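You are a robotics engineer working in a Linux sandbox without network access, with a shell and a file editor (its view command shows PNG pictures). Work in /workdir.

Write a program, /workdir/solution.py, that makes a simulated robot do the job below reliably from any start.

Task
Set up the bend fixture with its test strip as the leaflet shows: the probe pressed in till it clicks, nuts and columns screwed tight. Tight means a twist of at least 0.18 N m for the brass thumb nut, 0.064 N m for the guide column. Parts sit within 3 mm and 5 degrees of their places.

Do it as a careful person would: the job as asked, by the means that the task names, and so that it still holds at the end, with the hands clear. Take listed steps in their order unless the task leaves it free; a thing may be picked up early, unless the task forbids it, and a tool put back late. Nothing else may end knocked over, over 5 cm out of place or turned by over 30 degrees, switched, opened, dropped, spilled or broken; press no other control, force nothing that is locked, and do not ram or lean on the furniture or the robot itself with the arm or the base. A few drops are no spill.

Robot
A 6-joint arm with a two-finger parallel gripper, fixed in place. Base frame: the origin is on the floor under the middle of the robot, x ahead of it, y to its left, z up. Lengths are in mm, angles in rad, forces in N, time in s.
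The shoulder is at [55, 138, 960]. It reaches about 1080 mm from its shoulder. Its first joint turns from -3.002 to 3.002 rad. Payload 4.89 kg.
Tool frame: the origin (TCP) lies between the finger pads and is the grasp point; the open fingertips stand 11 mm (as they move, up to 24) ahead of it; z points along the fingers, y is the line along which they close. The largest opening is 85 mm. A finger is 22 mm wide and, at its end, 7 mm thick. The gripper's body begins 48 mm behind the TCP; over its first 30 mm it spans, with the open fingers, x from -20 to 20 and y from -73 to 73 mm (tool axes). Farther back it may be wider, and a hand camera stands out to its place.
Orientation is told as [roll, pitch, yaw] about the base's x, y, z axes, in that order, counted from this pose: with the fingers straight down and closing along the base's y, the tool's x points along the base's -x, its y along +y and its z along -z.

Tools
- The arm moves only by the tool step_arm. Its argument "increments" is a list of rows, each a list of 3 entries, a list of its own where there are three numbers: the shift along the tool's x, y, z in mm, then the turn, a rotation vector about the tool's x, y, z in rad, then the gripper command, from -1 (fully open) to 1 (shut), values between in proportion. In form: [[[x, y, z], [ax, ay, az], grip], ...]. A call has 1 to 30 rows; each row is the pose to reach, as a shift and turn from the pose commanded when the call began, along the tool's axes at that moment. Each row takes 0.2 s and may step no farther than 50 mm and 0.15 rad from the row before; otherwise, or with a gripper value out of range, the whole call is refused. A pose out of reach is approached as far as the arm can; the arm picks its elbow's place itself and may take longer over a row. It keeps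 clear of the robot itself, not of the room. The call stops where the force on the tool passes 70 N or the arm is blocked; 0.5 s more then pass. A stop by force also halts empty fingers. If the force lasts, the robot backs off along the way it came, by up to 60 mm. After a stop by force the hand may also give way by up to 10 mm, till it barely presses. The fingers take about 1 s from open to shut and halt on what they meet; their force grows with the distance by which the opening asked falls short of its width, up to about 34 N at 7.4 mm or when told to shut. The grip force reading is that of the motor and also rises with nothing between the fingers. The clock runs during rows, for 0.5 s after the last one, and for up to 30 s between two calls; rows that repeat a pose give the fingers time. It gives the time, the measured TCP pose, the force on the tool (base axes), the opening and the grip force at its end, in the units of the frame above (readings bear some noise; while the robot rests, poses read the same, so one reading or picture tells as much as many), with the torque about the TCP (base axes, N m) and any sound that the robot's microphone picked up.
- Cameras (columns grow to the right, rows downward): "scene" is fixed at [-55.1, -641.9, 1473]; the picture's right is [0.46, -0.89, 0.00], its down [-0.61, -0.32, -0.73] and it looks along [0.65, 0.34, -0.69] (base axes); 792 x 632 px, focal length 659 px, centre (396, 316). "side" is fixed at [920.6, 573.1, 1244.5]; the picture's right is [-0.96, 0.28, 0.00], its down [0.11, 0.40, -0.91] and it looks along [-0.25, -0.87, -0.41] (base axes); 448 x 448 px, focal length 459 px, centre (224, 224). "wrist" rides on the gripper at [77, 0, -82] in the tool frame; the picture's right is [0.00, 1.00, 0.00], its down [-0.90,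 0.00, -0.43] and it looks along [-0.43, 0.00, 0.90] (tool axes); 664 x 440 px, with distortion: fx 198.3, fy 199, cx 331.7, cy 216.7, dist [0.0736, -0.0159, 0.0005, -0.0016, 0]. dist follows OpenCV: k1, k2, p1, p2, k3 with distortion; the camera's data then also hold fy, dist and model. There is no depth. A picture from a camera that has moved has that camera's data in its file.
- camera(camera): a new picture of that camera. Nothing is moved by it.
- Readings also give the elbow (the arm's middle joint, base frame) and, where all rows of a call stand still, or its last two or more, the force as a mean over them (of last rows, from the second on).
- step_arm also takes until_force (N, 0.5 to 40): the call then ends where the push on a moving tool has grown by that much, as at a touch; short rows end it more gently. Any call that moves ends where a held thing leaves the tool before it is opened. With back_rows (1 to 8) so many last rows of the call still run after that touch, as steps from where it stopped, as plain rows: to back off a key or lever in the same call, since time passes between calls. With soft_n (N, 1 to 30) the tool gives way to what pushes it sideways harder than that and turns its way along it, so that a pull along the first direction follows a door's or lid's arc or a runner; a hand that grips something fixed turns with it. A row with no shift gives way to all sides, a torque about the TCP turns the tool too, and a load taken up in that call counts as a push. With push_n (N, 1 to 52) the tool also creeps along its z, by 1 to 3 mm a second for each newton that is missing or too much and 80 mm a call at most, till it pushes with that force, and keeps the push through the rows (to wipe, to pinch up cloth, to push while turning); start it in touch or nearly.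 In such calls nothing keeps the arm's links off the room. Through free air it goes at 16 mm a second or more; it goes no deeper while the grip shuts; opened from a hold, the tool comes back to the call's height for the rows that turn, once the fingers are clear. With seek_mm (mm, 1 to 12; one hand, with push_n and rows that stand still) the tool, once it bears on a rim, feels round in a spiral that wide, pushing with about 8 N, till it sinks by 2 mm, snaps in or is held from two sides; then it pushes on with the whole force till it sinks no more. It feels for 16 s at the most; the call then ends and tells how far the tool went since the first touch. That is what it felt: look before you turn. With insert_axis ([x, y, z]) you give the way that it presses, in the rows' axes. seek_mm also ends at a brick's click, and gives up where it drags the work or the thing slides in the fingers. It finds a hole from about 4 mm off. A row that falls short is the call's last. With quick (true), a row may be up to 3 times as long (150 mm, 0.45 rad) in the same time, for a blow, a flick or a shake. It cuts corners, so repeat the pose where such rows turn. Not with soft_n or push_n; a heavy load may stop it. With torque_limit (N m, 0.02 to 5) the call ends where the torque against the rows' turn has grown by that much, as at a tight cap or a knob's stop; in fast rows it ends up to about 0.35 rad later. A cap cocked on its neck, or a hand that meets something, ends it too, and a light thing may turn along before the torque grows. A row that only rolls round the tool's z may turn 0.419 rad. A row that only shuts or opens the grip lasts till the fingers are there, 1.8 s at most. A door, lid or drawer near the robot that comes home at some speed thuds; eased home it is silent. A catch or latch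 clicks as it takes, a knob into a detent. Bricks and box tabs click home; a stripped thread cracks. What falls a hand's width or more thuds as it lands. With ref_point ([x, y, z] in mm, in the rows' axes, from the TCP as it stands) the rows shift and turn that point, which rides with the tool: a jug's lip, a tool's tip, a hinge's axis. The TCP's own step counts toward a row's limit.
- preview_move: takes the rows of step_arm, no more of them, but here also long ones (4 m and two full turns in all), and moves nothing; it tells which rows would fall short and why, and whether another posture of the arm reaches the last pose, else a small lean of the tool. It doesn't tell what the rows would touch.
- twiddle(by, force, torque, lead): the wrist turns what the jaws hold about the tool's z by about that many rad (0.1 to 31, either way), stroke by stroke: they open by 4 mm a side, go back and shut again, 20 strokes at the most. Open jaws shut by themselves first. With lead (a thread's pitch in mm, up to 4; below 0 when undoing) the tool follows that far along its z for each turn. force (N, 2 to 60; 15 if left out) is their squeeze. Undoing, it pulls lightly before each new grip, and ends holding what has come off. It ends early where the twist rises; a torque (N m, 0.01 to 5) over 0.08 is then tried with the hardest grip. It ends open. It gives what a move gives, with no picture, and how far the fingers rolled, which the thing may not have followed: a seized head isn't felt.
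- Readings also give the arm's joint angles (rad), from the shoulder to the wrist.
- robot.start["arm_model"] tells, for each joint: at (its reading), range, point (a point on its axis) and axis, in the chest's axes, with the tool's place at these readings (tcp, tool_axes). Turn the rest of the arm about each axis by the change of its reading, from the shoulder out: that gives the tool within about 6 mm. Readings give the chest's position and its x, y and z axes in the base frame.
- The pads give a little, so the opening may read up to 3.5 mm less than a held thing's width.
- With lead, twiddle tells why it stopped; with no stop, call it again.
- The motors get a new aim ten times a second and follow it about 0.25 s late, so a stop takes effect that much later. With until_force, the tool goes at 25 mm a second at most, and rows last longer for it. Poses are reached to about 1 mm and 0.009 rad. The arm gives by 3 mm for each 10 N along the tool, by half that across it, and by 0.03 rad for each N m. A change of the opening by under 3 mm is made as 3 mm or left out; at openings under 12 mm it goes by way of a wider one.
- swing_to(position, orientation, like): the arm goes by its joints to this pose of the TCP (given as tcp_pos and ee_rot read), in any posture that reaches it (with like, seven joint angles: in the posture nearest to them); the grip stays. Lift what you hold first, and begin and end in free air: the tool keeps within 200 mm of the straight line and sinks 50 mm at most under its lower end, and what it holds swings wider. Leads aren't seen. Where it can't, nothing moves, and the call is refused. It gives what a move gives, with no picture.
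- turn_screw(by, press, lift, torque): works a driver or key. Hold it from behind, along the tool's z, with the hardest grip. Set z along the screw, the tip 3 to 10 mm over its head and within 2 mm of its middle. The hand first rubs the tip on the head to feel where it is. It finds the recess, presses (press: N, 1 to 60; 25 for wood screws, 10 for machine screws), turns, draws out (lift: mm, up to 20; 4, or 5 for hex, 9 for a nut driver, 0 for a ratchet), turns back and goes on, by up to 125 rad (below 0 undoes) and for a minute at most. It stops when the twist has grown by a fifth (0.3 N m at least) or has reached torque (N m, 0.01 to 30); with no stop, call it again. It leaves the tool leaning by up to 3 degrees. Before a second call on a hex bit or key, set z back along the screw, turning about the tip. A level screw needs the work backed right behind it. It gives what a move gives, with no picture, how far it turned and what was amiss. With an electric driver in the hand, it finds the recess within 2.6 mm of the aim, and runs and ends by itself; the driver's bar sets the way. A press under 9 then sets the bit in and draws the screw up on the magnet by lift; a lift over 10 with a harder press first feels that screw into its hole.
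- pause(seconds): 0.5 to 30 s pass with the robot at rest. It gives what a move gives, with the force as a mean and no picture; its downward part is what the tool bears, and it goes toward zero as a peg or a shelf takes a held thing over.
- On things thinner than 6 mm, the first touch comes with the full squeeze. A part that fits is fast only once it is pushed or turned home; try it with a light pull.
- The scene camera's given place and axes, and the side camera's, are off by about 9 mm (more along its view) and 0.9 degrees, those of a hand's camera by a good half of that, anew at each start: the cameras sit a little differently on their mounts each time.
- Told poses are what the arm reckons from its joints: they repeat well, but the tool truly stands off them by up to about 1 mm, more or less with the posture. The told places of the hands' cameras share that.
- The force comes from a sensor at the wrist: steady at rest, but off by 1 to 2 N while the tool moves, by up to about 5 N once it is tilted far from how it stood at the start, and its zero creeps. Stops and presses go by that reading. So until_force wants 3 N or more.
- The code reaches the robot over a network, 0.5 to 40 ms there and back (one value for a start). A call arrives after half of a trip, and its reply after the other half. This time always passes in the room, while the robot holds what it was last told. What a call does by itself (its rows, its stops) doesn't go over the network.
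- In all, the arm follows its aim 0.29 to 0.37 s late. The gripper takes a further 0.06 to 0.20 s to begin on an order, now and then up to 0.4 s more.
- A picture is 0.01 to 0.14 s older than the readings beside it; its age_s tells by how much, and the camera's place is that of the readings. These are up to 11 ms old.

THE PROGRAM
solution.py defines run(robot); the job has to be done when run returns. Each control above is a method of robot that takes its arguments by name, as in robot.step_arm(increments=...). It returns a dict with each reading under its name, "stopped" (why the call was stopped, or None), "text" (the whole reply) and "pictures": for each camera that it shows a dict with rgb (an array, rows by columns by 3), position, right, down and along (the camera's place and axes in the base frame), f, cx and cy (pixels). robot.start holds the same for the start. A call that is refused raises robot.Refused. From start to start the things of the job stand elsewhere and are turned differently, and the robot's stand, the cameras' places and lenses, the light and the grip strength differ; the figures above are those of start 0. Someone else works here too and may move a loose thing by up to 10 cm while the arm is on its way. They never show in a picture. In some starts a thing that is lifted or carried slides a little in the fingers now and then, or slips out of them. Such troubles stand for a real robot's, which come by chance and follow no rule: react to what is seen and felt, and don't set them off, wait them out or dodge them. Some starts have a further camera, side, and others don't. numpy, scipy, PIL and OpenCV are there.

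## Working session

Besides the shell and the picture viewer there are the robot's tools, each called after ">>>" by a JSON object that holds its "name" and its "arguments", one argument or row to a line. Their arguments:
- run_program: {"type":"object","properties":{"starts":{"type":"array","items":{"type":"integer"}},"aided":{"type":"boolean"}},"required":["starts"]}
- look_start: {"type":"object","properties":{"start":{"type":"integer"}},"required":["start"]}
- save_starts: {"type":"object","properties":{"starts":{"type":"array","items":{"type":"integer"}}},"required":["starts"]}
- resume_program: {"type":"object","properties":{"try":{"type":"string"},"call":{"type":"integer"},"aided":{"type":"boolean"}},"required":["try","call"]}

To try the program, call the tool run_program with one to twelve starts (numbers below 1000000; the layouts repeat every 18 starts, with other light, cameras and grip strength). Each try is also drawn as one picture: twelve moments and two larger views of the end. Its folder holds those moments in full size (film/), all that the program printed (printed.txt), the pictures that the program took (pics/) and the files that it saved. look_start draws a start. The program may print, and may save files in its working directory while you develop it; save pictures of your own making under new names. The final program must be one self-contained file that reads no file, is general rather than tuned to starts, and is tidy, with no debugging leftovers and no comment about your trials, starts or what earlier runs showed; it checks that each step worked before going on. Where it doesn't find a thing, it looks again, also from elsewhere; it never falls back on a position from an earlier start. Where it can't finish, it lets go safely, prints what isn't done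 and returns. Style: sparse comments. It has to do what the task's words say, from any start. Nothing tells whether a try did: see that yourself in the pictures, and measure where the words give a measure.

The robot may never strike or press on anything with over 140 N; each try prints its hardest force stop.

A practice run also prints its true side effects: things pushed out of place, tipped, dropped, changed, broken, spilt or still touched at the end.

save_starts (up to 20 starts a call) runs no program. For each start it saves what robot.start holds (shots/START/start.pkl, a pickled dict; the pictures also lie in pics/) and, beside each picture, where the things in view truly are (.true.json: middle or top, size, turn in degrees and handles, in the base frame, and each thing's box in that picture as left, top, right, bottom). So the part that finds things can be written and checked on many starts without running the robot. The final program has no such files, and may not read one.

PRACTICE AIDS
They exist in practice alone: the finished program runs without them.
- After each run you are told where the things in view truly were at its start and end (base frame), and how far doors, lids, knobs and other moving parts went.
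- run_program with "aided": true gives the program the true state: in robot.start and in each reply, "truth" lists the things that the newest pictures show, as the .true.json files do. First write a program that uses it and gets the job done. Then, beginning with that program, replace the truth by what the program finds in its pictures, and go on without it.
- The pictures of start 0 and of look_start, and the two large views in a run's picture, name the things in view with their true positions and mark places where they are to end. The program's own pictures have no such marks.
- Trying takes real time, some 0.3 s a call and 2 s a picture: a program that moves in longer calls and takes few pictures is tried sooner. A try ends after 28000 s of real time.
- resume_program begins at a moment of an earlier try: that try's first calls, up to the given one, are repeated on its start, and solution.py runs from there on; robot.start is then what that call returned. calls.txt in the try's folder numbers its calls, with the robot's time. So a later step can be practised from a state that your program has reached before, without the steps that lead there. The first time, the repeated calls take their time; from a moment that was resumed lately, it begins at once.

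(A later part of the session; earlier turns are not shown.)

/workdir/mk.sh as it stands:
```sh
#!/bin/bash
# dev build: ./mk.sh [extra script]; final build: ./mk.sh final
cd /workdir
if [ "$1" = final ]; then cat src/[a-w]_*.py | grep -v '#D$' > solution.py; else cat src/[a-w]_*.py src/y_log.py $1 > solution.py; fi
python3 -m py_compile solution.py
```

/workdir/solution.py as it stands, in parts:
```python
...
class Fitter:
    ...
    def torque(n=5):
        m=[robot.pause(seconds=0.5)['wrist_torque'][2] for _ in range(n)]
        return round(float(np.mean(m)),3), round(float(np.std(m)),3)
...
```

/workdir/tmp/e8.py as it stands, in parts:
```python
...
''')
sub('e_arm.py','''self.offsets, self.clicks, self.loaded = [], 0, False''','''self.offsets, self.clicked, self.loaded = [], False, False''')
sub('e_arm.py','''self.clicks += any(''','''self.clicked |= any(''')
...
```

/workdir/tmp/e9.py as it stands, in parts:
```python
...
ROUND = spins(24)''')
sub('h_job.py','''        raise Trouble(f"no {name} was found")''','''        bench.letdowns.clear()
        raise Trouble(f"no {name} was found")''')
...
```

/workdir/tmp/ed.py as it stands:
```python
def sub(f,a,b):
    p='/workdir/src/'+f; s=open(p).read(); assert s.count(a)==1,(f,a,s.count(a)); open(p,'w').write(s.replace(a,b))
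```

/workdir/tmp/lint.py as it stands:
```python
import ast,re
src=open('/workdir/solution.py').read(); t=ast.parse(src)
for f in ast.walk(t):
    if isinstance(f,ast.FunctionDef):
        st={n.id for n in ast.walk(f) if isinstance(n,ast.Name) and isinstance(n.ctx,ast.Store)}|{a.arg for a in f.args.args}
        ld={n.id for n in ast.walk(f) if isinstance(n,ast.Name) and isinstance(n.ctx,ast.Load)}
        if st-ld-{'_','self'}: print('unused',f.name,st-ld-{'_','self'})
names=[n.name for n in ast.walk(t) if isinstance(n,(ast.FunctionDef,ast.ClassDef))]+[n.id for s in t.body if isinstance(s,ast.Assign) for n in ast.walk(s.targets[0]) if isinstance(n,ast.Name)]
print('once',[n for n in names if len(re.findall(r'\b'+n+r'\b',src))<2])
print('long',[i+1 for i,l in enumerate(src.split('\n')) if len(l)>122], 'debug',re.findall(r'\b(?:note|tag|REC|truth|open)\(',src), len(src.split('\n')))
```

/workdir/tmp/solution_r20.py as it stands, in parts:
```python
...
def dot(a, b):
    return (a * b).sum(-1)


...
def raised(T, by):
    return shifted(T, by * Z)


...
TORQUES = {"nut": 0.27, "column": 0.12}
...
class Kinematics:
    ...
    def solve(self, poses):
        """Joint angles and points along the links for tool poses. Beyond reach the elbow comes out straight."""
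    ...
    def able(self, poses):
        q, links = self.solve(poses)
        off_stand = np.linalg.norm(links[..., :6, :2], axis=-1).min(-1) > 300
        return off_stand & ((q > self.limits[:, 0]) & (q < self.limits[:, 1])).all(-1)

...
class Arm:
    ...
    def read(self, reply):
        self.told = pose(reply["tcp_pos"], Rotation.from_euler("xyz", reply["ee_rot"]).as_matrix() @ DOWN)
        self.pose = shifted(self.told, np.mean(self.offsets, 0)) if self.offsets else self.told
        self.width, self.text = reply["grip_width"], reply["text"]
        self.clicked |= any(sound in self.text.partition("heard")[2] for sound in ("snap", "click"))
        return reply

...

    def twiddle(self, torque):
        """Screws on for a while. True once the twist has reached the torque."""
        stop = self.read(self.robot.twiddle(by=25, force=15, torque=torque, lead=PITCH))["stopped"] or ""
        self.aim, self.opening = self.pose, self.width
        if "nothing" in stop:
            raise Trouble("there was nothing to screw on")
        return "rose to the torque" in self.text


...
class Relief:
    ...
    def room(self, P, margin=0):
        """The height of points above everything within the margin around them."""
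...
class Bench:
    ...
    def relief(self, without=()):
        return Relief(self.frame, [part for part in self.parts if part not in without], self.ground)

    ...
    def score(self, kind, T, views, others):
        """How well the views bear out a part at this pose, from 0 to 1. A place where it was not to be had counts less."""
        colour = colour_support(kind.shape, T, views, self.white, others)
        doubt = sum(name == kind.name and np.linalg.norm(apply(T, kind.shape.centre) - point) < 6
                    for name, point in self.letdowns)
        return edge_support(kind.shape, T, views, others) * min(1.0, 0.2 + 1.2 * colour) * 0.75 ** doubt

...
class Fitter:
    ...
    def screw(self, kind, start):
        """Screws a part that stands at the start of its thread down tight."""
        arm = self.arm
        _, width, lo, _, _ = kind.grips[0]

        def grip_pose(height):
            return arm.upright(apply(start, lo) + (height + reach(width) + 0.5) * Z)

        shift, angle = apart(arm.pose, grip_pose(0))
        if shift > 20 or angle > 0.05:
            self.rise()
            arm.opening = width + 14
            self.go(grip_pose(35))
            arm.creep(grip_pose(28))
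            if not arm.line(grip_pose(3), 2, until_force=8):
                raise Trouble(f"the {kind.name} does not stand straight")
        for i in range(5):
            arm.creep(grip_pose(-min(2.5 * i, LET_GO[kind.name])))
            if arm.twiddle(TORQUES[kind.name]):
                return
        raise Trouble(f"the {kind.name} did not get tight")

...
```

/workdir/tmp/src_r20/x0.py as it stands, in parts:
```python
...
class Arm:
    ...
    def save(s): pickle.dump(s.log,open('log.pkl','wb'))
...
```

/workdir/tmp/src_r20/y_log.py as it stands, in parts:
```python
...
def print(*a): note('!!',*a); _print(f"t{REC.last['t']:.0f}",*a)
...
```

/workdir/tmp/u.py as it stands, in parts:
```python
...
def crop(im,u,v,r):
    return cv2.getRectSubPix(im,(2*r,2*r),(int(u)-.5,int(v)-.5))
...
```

>>> {"name": "resume_program", "arguments": {
  "try": "020_start97",
  "call": 591,
  "aided": true
}}

```text
start 97: the program ran to its end; ended at 1685 s after 85 calls; force stops 0; side effects: none; picture: runs/022_start97/film.png
truly, at the start (base frame, mm): bend fixture bed middle [626.0, -208.0, 763.0], turned -135.0 degrees; support block middle [729.0, 114.0, 761.0], turned -58.0 degrees; thick washer middle [741.0, 14.0, 755.0], turned -135.0 degrees; support roller middle [962.0, -57.0, 755.0], turned 23.0 degrees; stop pin middle [783.0, -28.0, 778.0], turned -135.0 degrees; bronze bush middle [824.0, 13.0, 760.0], turned -135.0 degrees; support block middle [442.0, -211.0, 755.0], turned 142.0 degrees; thick washer middle [403.0, -324.0, 755.0], turned -135.0 degrees; support roller middle [470.0, -138.0, 749.0], turned 116.0 degrees; stop pin middle [446.0, -366.0, 778.0], turned -135.0 degrees; bronze bush middle [405.0, -407.0, 760.0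], turned -135.0 degrees; brass test strip middle [900.0, -30.0, 756.0], turned -135.0 degrees; loading head middle [286.0, -496.0, 755.0], turned -167.0 degrees; load pad middle [494.0, -377.0, 758.0], turned 59.0 degrees; deflection probe middle [868.0, 138.0, 750.0], turned 10.0 degrees; brass thumb nut middle [781.0, 54.0, 756.0], turned -135.0 degrees
truly, at the end (base frame, mm): bend fixture bed middle [626.0, -208.0, 763.0], turned -135.0 degrees; support block middle [676.0, -158.0, 775.0], turned 45.0 degrees; support roller middle [657.0, -176.0, 789.0], turned 45.0 degrees; stop pin middle [654.0, -137.0, 773.0], turned -128.0 degrees; bronze bush middle [660.0, -243.0, 829.0], turned -151.0 degrees; support block middle [575.0, -259.0, 775.0], turned -135.0 degrees; support roller middle [593.0, -241.0, 789.0], turned -134.0 degrees; stop pin middle [576.0, -258.0, 788.0], turned -168.0 degrees; bronze bush middle [591.0, -174.0, 829.0], turned -107.0 degrees; brass test strip middle [625.0, -210.0, 797.0], turned -134.0 degrees; loading head middle [625.0, -209.0, 815.0], turned -135.0 degrees; load pad middle [625.0, -209.0, 832.0], turned 90.0 degrees; deflection probe middle [626.0, -208.0, 772.0], turned -15.0 degrees; brass thumb nut middle [694.0, -140.0, 783.0], turned 179.0 degrees; guide column middle [591.0, -174.0, 802.0], turned -161.0 degrees; brass thumb nut middle [557.0, -277.0, 783.0], turned 31.0 degrees
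 'brass thumb nut', 'centre': [557.0, -277.0, 783.0], 'size': [28.0, 27.0, 21.0], 'yaw': 33.0, 'tilt': 0, 'foot_top_z': [773.0, 794.0]}]
0.18 0.017 2 the twist at the wrist rose to the torque asked for |  [{'centre': [694.0, -140.0, 783.0], 'yaw': -179.0, 'tilt': 0, 'foot_top_z': [773.0, 794.0]}]
0.27 0.0 2 the twist at the wrist rose to the torque asked for |  [{'centre': [694.0, -140.0, 783.0], 'yaw': -179.0, 'tilt': 0, 'foot_top_z': [773.0, 794.0]}]
0.36 0.017 2 the twist at the wrist rose to the torque asked for |  [{'centre': [694.0, -140.0, 783.0], 'yaw': -179.0, 'tilt': 0, 'foot_top_z': [773.0, 794.0]}]
0.45 0.96 3 the twist at the wrist rose to the torque asked for |  [{'centre': [694.0, -140.0, 783.0], 'yaw': -179.0, 'tilt': 0, 'foot_top_z': [773.0, 794.0]}]
0.6 2.007 2 None |  [{'centre': [694.0, -140.0, 783.0], 'yaw': -179.0, 'tilt': 0, 'foot_top_z': [773.0, 794.0]}]
0.8 2.007 3 None |  [{'centre': [694.0, -140.0, 783.0], 'yaw': -179.0, 'tilt': 0, 'foot_top_z': [773.0, 794.0]}]
open (-0.013, 0.007) [{'name': 'brass thumb nut', 'centre': [694.0, -140.0, 783.0], 'size': [28.0, 27.0, 21.0], 'yaw': -179.0, 'tilt': 0, 'foot_top_z': [773.0, 794.0]}, {'name': 'brass thumb nut', 'centre': [557.0, -277.0, 783.0], 'size': [28.0, 27.0, 21.0], 'yaw': 31.0, 'tilt': 0, 'foot_top_z': [773.0, 794.0]}]
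0.18 0.017 2 the twist at the wrist rose to the torque asked for |  [{'centre': [694.0, -140.0, 783.0], 'yaw': -179.0, 'tilt': 0, 'foot_top_z': [773.0, 794.0]}, {'centre': [557.0, -277.0, 783.0], 'yaw': 31.0, 'tilt': 0, 'foot_top_z': [773.0, 794.0]}]
0.27 0.017 2 the twist at the wrist rose to the torque asked for |  [{'centre': [694.0, -140.0, 783.0], 'yaw': -179.0, 'tilt': 0, 'foot_top_z': [773.0, 794.0]}, {'centre': [557.0, -277.0, 783.0], 'yaw': 31.0, 'tilt': 0, 'foot_top_z': [773.0, 794.0]}]
0.36 0.0 2 the twist at the wrist rose to the torque asked for |  [{'centre': [694.0, -140.0, 783.0], 'yaw': -179.0, 'tilt': 0, 'foot_top_z': [773.0, 794.0]}, {'centre': [557.0, -277.0, 783.0], 'yaw': 31.0, 'tilt': 0, 'foot_top_z': [773.0, 794.0]}]
0.45 1.292 4 the twist at the wrist rose to the torque asked for |  [{'centre': [694.0, -140.0, 783.0], 'yaw': 180.0, 'tilt': 0, 'foot_top_z': [773.0, 794.0]}]
0.6 1.623 3 the twist at the wrist rose to the torque asked for |  [{'centre': [694.0, -140.0, 783.0], 'yaw': 179.0, 'tilt': 0, 'foot_top_z': [773.0, 794.0]}]
0.8 2.007 3 None |  [{'centre': [694.0, -140.0, 783.0], 'yaw': 179.0, 'tilt': 0, 'foot_top_z': [773.0, 794.0]}]
```

```bash
cd /workdir && cat runs/022_start97/printed.txt | cut -c1-420; ls runs/022_start97 runs/022_start97/pics runs/022_start97/film
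```

```text
open (0.02, 0.0) [{'name': 'brass thumb nut', 'centre': [694.0, -140.0, 783.0], 'size': [28.0, 27.0, 21.0], 'yaw': -179.0, 'tilt': 0, 'foot_top_z': [773.0, 794.0]}, {'name': 'brass thumb nut', 'centre': [557.0, -277.0, 783.0], 'size': [28.0, 27.0, 21.0], 'yaw': 33.0, 'tilt': 0, 'foot_top_z': [773.0, 794.0]}]
0.18 0.017 2 the twist at the wrist rose to the torque asked for |  [{'centre': [694.0, -140.0, 783.0], 'yaw': -179.0, 'tilt': 0, 'foot_top_z': [773.0, 794.0]}]
0.27 0.0 2 the twist at the wrist rose to the torque asked for |  [{'centre': [694.0, -140.0, 783.0], 'yaw': -179.0, 'tilt': 0, 'foot_top_z': [773.0, 794.0]}]
0.36 0.017 2 the twist at the wrist rose to the torque asked for |  [{'centre': [694.0, -140.0, 783.0], 'yaw': -179.0, 'tilt': 0, 'foot_top_z': [773.0, 794.0]}]
0.45 0.96 3 the twist at the wrist rose to the torque asked for |  [{'centre': [694.0, -140.0, 783.0], 'yaw': -179.0, 'tilt': 0, 'foot_top_z': [773.0, 794.0]}]
0.6 2.007 2 None |  [{'centre': [694.0, -140.0, 783.0], 'yaw': -179.0, 'tilt': 0, 'foot_top_z': [773.0, 794.0]}]
0.8 2.007 3 None |  [{'centre': [694.0, -140.0, 783.0], 'yaw': -179.0, 'tilt': 0, 'foot_top_z': [773.0, 794.0]}]
open (-0.013, 0.007) [{'name': 'brass thumb nut', 'centre': [694.0, -140.0, 783.0], 'size': [28.0, 27.0, 21.0], 'yaw': -179.0, 'tilt': 0, 'foot_top_z': [773.0, 794.0]}, {'name': 'brass thumb nut', 'centre': [557.0, -277.0, 783.0], 'size': [28.0, 27.0, 21.0], 'yaw': 31.0, 'tilt': 0, 'foot_top_z': [773.0, 794.0]}]
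0.18 0.017 2 the twist at the wrist rose to the torque asked for |  [{'centre': [694.0, -140.0, 783.0], 'yaw': -179.0, 'tilt': 0, 'foot_top_z': [773.0, 794.0]}, {'centre': [557.0, -277.0, 783.0], 'yaw': 31.0, 'tilt': 0, 'foot_top_z': [773.0, 794.0]}]
0.27 0.017 2 the twist at the wrist rose to the torque asked for |  [{'centre': [694.0, -140.0, 783.0], 'yaw': -179.0, 'tilt': 0, 'foot_top_z': [773.0, 794.0]}, {'centre': [557.0, -277.0, 783.0], 'yaw': 31.0, 'tilt': 0, 'foot_top_z': [773.0, 794.0]}]
0.36 0.0 2 the twist at the wrist rose to the torque asked for |  [{'centre': [694.0, -140.0, 783.0], 'yaw': -179.0, 'tilt': 0, 'foot_top_z': [773.0, 794.0]}, {'centre': [557.0, -277.0, 783.0], 'yaw': 31.0, 'tilt': 0, 'foot_top_z': [773.0, 794.0]}]
0.45 1.292 4 the twist at the wrist rose to the torque asked for |  [{'centre': [694.0, -140.0, 783.0], 'yaw': 180.0, 'tilt': 0, 'foot_top_z': [773.0, 794.0]}]
0.6 1.623 3 the twist at the wrist rose to the torque asked for |  [{'centre': [694.0, -140.0, 783.0], 'yaw': 179.0, 'tilt': 0, 'foot_top_z': [773.0, 794.0]}]
0.8 2.007 3 None |  [{'centre': [694.0, -140.0, 783.0], 'yaw': 179.0, 'tilt': 0, 'foot_top_z': [773.0, 794.0]}]
runs/022_start97:
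calls.txt
film
film.png
pics
printed.txt
solution.py

runs/022_start97/film:
00_1402s.png
01_1402s.png
02_1494s.png
03_1494s.png
04_1494s.png
05_1582s.png
06_1582s.png
07_1680s.png
08_1680s.png
09_1680s.png
10_1685s.png
11_1685s.png

runs/022_start97/pics:
646_wrist.json
646_wrist.png
662_wrist.json
662_wrist.png
666_wrist.json
666_wrist.png
670_wrist.json
670_wrist.png
674_wrist.json
674_wrist.png
679_wrist.json
679_wrist.png
683_wrist.json
683_wrist.png
687_wrist.json
687_wrist.png
705_wrist.json
705_wrist.png
710_wrist.json
710_wrist.png
714_wrist.json
714_wrist.png
718_wrist.json
718_wrist.png
722_wrist.json
722_wrist.png
726_wrist.json
726_wrist.png
731_wrist.json
731_wrist.png
```

View /workdir/runs/022_start97/film.png

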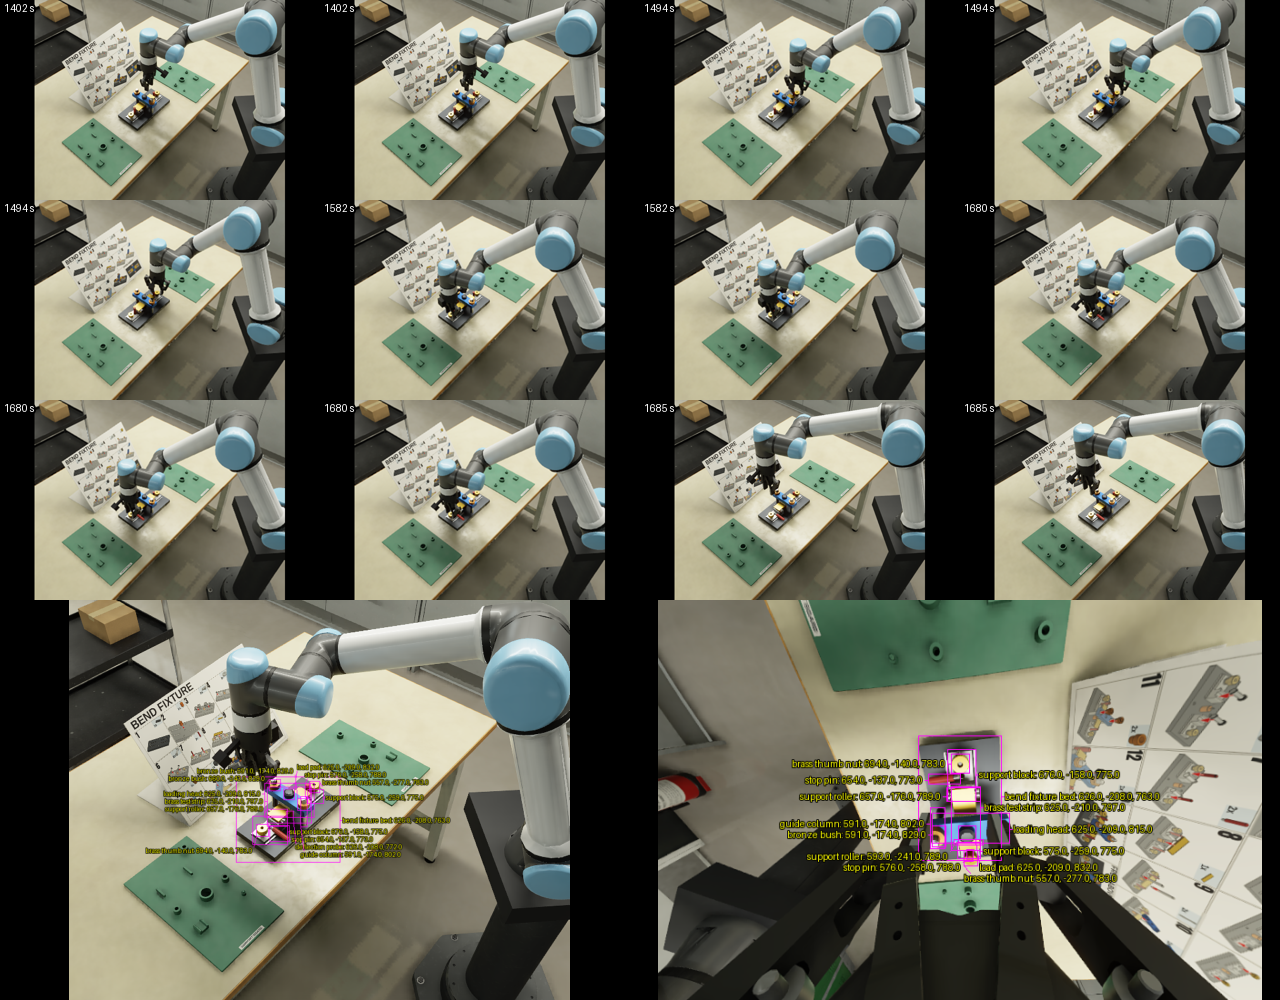

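```bash
cd /workdir && python3 -c "
from PIL import Image, ImageDraw
names=['646','705','718','722','726','731']
W=Image.new('RGB',(3*440,2*330))
for i,n in enumerate(names):
    im=Image.open(f'runs/022_start97/pics/{n}_wrist.png').convert('RGB').crop((112,40,552,370)); ImageDraw.Draw(im).text((4,4),n,fill='red'); W.paste(im,(i%3*440,i//3*330))
W.save('tmp/a.png')"
```

```text
(no output)
```

View /workdir/tmp/a.png

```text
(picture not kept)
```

```bash
cd /workdir && ./mk.sh final; cat src/y_log.py; ls runs/018_start84
```

```text
import pickle, time, traceback
np.set_printoptions(suppress=True, linewidth=200, precision=2)
KIND={'bend fixture bed':'bed','support block':'block','thick washer':'washer','support roller':'roller','stop pin':'pin','bronze bush':'bush','brass test strip':'strip','loading head':'head','load pad':'pad','deflection probe':'probe','brass thumb nut':'nut','guide column':'column'}
class Rec:
    def __init__(s,r): s.r=r; s.start=r.start; s.Refused=r.Refused; s.log=[]; s.last=r.start; s.tag='cal'; s.extra={}; s.n=0; s.lines=[]; s.F=None
    def __getattr__(s,name):
        def f(**kw):
            out=getattr(s.r,name)(**kw); s.n+=1
            if name=='camera':
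                c=dict(out['pictures'][kw['camera']]); c.update(s.extra); c.update(tag=s.tag,n=s.n,cam=kw['camera'],read={k:v for k,v in s.last.items() if k not in('pictures','truth')},truth=out.get('truth'))
                c['png']=cv2.imencode('.png',c.pop('rgb'))[1]
                B=s.F.bench; c['mount']=s.F.arm.mount
                if B: c['bench']=dict(frame=B.frame,leaflet=B.leaflet.pose,boards=[b.pose for b in B.boards],white=B.white,outline=B.outline,parts=[(p.kind.name,p.pose,p.in_holder,p.placed) for p in B.parts])
                s.log.append(c)
            elif name!='preview_move':
                s.last=out
                o={k:v for k,v in kw.items() if k not in('increments','insert_axis')}
                extra=[l for l in out['text'].split('\n') if l.split(':')[0] not in('t','tcp_pos','ee_rot','force','mean force','wrist_torque','grip_width','gripper_force','joint angles','elbow','chest position','chest axes','stops so far') and not l.startswith(('joints allow','hardest press'))]
                if extra or name=='twiddle' or 'push_n' in o or np.linalg.norm(out['force'])>9: s.lines.append(f"      #{s.n} t{out['t']} {name} {o} p{out['tcp_pos']} F{out.get('mean force',out['force'])} M{out['wrist_torque']} w{out['grip_width']} "+' | '.join(extra).replace('; the commanded pose is now the measured one',''))
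            return out
        return f
def note(*a): REC.lines.append(f"{REC.n} t{REC.last['t']:.0f} "+' '.join(str(x) for x in a))
def tag(t,**kw): REC.tag=t; REC.extra=kw
def miss(part,T): d,a=part.kind.miss(part.pose,T); return f'{d:.1f}mm {np.degrees(a):.1f}deg'
def tilt(T): return round(float(np.degrees(np.arccos(min(1,-T[2,2])))))
_print=print
def print(*a): note('!!',*a); _print(f"t{REC.last['t']:.0f}",*a)
_run=run; _init=Fitter.__init__
def _i(s,r): _init(s,r); r.F=s
Fitter.__init__=_i
def run(robot):
    global REC
    REC=Rec(robot)
    try: _run(REC)
    except Exception: print(traceback.format_exc()[-700:])
    finally:
        pickle.dump(REC.log,open('log.pkl','wb')); open('notes.txt','w').write('\n'.join(REC.lines)+'\n')
calls.txt
film
film.png
log.pkl
notes.txt
pics
printed.txt
solution.py
```

```bash
cd /workdir && cmp solution.py tmp/solution_r20.py && python3 - <<'EOF'
import pickle,glob
out=[]
for f in sorted(glob.glob('runs/01[5689]_start*/log.pkl')):
    L=pickle.load(open(f,'rb'))
    out.append((f.split('/')[1][-8:],max(c['read'].get('gripper_force',0) for c in L)))
print(sorted(o[1] for o in out))
EOF
grep -h "twiddle" runs/018_start*/notes.txt | grep "0.27" | grep rose | sed 's/.*fingers rolled/rolled/' | cut -c1-40 | tr '\n' ';'
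```

```text
[29.7, 29.9, 30.2, 30.9, 30.9, 31.6, 31.6, 31.7, 31.7, 32.5, 32.6, 32.7, 32.8, 33.7, 34.1, 34.9, 35.6, 35.6, 35.6, 35.7, 35.8, 35.9, 35.9, 36.0, 36.1, 36.7, 37.3, 37.8, 38.0, 38.9, 39.2, 40.0, 40.1, 40.3, 40.7, 41.2, 41.6, 41.9, 42.5, 43.1, 44.1, 44.1, 45.1]
rolled: 3.473 | strokes: 4 | stopped: th;rolled: 3.473 | strokes: 4 | stopped: th;rolled: 3.962 | strokes: 4 | stopped: th;rolled: 3.962 | strokes: 4 | stopped: th;rolled: 3.543 | strokes: 4 | stopped: th;rolled: 3.543 | strokes: 4 | stopped: th;rolled: 3.979 | strokes: 4 | stopped: th;rolled: 3.526 | strokes: 4 | stopped: th;rolled: 3.91 | strokes: 4 | stopped: the;rolled: 3.91 | strokes: 4 | stopped: the;rolled: 3.944 | strokes: 4 | stopped: th;rolled: 3.508 | strokes: 4 | stopped: th;rolled: 3.526 | strokes: 4 | stopped: th;rolled: 3.962 | strokes: 4 | stopped: th;rolled: 4.416 | strokes: 4 | stopped: th;rolled: 3.979 | strokes: 4 | stopped: th;rolled: 3.526 | strokes: 4 | stopped: th;rolled: 3.979 | strokes: 4 | stopped: th;rolled: 3.508 | strokes: 4 | stopped: th;rolled: 3.508 | strokes: 4 | stopped: th;rolled: 3.368 | strokes: 4 | stopped: th;rolled: 3.997 | strokes: 4 | stopped: th;rolled: 3.979 | strokes: 4 | stopped: th;rolled: 3.979 | strokes: 4 | stopped: th;
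```

```bash
cd /workdir && awk 'length>120 {print FILENAME":"FNR}' src/[a-w]_*.py | while IFS=: read f n; do sed -n "${n}p" $f | grep -q '#D$' || { echo "--- $f:$n"; sed -n "$((n-1)),$((n+1))p" $f; }; done
```

```text
--- src/f_world.py:192
    def score(self, kind, T, views, others):
        """How well the views bear out a part at this pose, from 0 to 1. A place where it was not to be had counts less."""
        colour = colour_support(kind.shape, T, views, self.white, others)
--- src/f_world.py:209
        doubt = 0.05 + 0.03 * max(0, abs(sunk) - 1.5)
        fits = [(self.score(kind, resting, views, others), resting), (self.score(kind, free, views, others) - doubt, free)]
        if kind in self.seats and kind.miss(T, self.seats[kind])[0] < 25:
--- src/g_plan.py:49
        for failed in planner.failures:
            cost += (np.linalg.norm((tools - failed)[:, :3, 3], axis=1) < 25) * (dot(tools[:, :3, 1], failed[:3, 1]) > 0.9)
        self.cost = np.full(downward.shape, np.inf)
--- src/g_plan.py:60
                shut, wide = hand_shape(width), hand_shape(width + spare)
                for points, around, under in ((shut.fingers, margin, 0.7 - self.drop), (wide.fingers, margin, -self.drop),
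                                              (wide.body, 3 + 3 * margin, 2 + 2 * margin)):
--- src/g_plan.py:91
        links = self.kinematics.solve(poses)[1]
        return self.kinematics.able(poses) & self.kinematics.able(raised(poses, 70)) & (relief.room(links, 55).min(-1) > 65)

--- src/g_plan.py:146
        def hindrance(way):
            return -sum(relief.room(P + k * way, margin).clip(None, 0).mean() for k, margin in ((0.3, 0), (1, 0), (1, 12)))
```

```bash
cd /workdir/tmp && cat ed.py && python3 - <<'EOF'
from ed import sub
sub('e_arm.py','''    def twiddle(self, torque):
        """Screws on for a while. True once the twist has reached the torque."""
        stop = self.read(self.robot.twiddle(by=25, force=15''','''    def twiddle(self, angle, torque):
        """Screws on by the angle at most. True once the twist has reached the torque."""
        stop = self.read(self.robot.twiddle(by=angle, force=15''')
sub('h_job.py','''            if arm.twiddle(TORQUES[kind.name]):
                return
''','''            if arm.twiddle(25, TORQUES[kind.name]):
                arm.twiddle(0.3, 1.25 * TORQUES[kind.name])  # a last nip, as far as the fingers hold
                return
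''')
sub('f_world.py','''How well the views bear out a part at this pose, from 0 to 1. A place where it was not to be had counts less.''','''How well the views bear out a part at this pose, from 0 to 1. Less where it was not to be had before.''')
sub('f_world.py','''        fits = [(self.score(kind, resting, views, others), resting), (self.score(kind, free, views, others) - doubt, free)]
''','''        fits = [(self.score(kind, resting, views, others), resting),
                (self.score(kind, free, views, others) - doubt, free)]
''')
sub('g_plan.py','''            cost += (np.linalg.norm((tools - failed)[:, :3, 3], axis=1) < 25) * (dot(tools[:, :3, 1], failed[:3, 1]) > 0.9)
''','''            cost += ((np.linalg.norm((tools - failed)[:, :3, 3], axis=1) < 25)
                     * (dot(tools[:, :3, 1], failed[:3, 1]) > 0.9))
''')
sub('g_plan.py','''((shut.fingers, margin, 0.7 - self.drop), (wide.fingers, margin, -self.drop),
''','''((shut.fingers, margin, 0.7 - self.drop),
                                              (wide.fingers, margin, -self.drop),
''')
sub('g_plan.py','''        links = self.kinematics.solve(poses)[1]
        return self.kinematics.able(poses) & self.kinematics.able(raised(poses, 70)) & (relief.room(links, 55).min(-1) > 65)
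''','''        clear = relief.room(self.kinematics.solve(poses)[1], 55).min(-1) > 65
        return self.kinematics.able(poses) & self.kinematics.able(raised(poses, 70)) & clear
''')
sub('g_plan.py','''            return -sum(relief.room(P + k * way, margin).clip(None, 0).mean() for k, margin in ((0.3, 0), (1, 0), (1, 12)))
''','''            return -sum(relief.room(P + k * way, margin).clip(None, 0).mean()
                        for k, margin in ((0.3, 0), (1, 0), (1, 12)))
''')
EOF
cd /workdir && grep -n "twiddle(" src/[a-w]_*.py; ./mk.sh final && python3 tmp/lint.py; diff tmp/solution_r20.py solution.py; cp solution.py tmp/solution_r23.py; rm -rf tmp/src_r23; cp -r src tmp/src_r23
```

```text
def sub(f,a,b):
    p='/workdir/src/'+f; s=open(p).read(); assert s.count(a)==1,(f,a,s.count(a)); open(p,'w').write(s.replace(a,b))
src/e_arm.py:140:    def twiddle(self, angle, torque):
src/e_arm.py:142:        stop = self.read(self.robot.twiddle(by=angle, force=15, torque=torque, lead=PITCH))["stopped"] or ""
src/h_job.py:343:            if arm.twiddle(25, TORQUES[kind.name]):
src/h_job.py:344:                arm.twiddle(0.3, 1.25 * TORQUES[kind.name])  # a last nip, as far as the fingers hold
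once ['run']
long [] debug [] 1859
876,878c876,878
<     def twiddle(self, torque):
<         """Screws on for a while. True once the twist has reached the torque."""
<         stop = self.read(self.robot.twiddle(by=25, force=15, torque=torque, lead=PITCH))["stopped"] or ""
---
>     def twiddle(self, angle, torque):
>         """Screws on by the angle at most. True once the twist has reached the torque."""
>         stop = self.read(self.robot.twiddle(by=angle, force=15, torque=torque, lead=PITCH))["stopped"] or ""
1075c1075
<         """How well the views bear out a part at this pose, from 0 to 1. A place where it was not to be had counts less."""
---
>         """How well the views bear out a part at this pose, from 0 to 1. Less where it was not to be had before."""
1092c1092,1093
<         fits = [(self.score(kind, resting, views, others), resting), (self.score(kind, free, views, others) - doubt, free)]
---
>         fits = [(self.score(kind, resting, views, others), resting),
>                 (self.score(kind, free, views, others) - doubt, free)]
1268c1269,1270
<             cost += (np.linalg.norm((tools - failed)[:, :3, 3], axis=1) < 25) * (dot(tools[:, :3, 1], failed[:3, 1]) > 0.9)
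---
>             cost += ((np.linalg.norm((tools - failed)[:, :3, 3], axis=1) < 25)
>                      * (dot(tools[:, :3, 1], failed[:3, 1]) > 0.9))
1279c1281,1282
<                 for points, around, under in ((shut.fingers, margin, 0.7 - self.drop), (wide.fingers, margin, -self.drop),
---
>                 for points, around, under in ((shut.fingers, margin, 0.7 - self.drop),
>                                               (wide.fingers, margin, -self.drop),
1309,1310c1312,1313
<         links = self.kinematics.solve(poses)[1]
<         return self.kinematics.able(poses) & self.kinematics.able(raised(poses, 70)) & (relief.room(links, 55).min(-1) > 65)
---
>         clear = relief.room(self.kinematics.solve(poses)[1], 55).min(-1) > 65
>         return self.kinematics.able(poses) & self.kinematics.able(raised(poses, 70)) & clear
1365c1368,1369
<             return -sum(relief.room(P + k * way, margin).clip(None, 0).mean() for k, margin in ((0.3, 0), (1, 0), (1, 12)))
---
>             return -sum(relief.room(P + k * way, margin).clip(None, 0).mean()
>                         for k, margin in ((0.3, 0), (1, 0), (1, 12)))
1713c1717,1718
<             if arm.twiddle(TORQUES[kind.name]):
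---
>             if arm.twiddle(25, TORQUES[kind.name]):
>                 arm.twiddle(0.3, 1.25 * TORQUES[kind.name])  # a last nip, as far as the fingers hold
```

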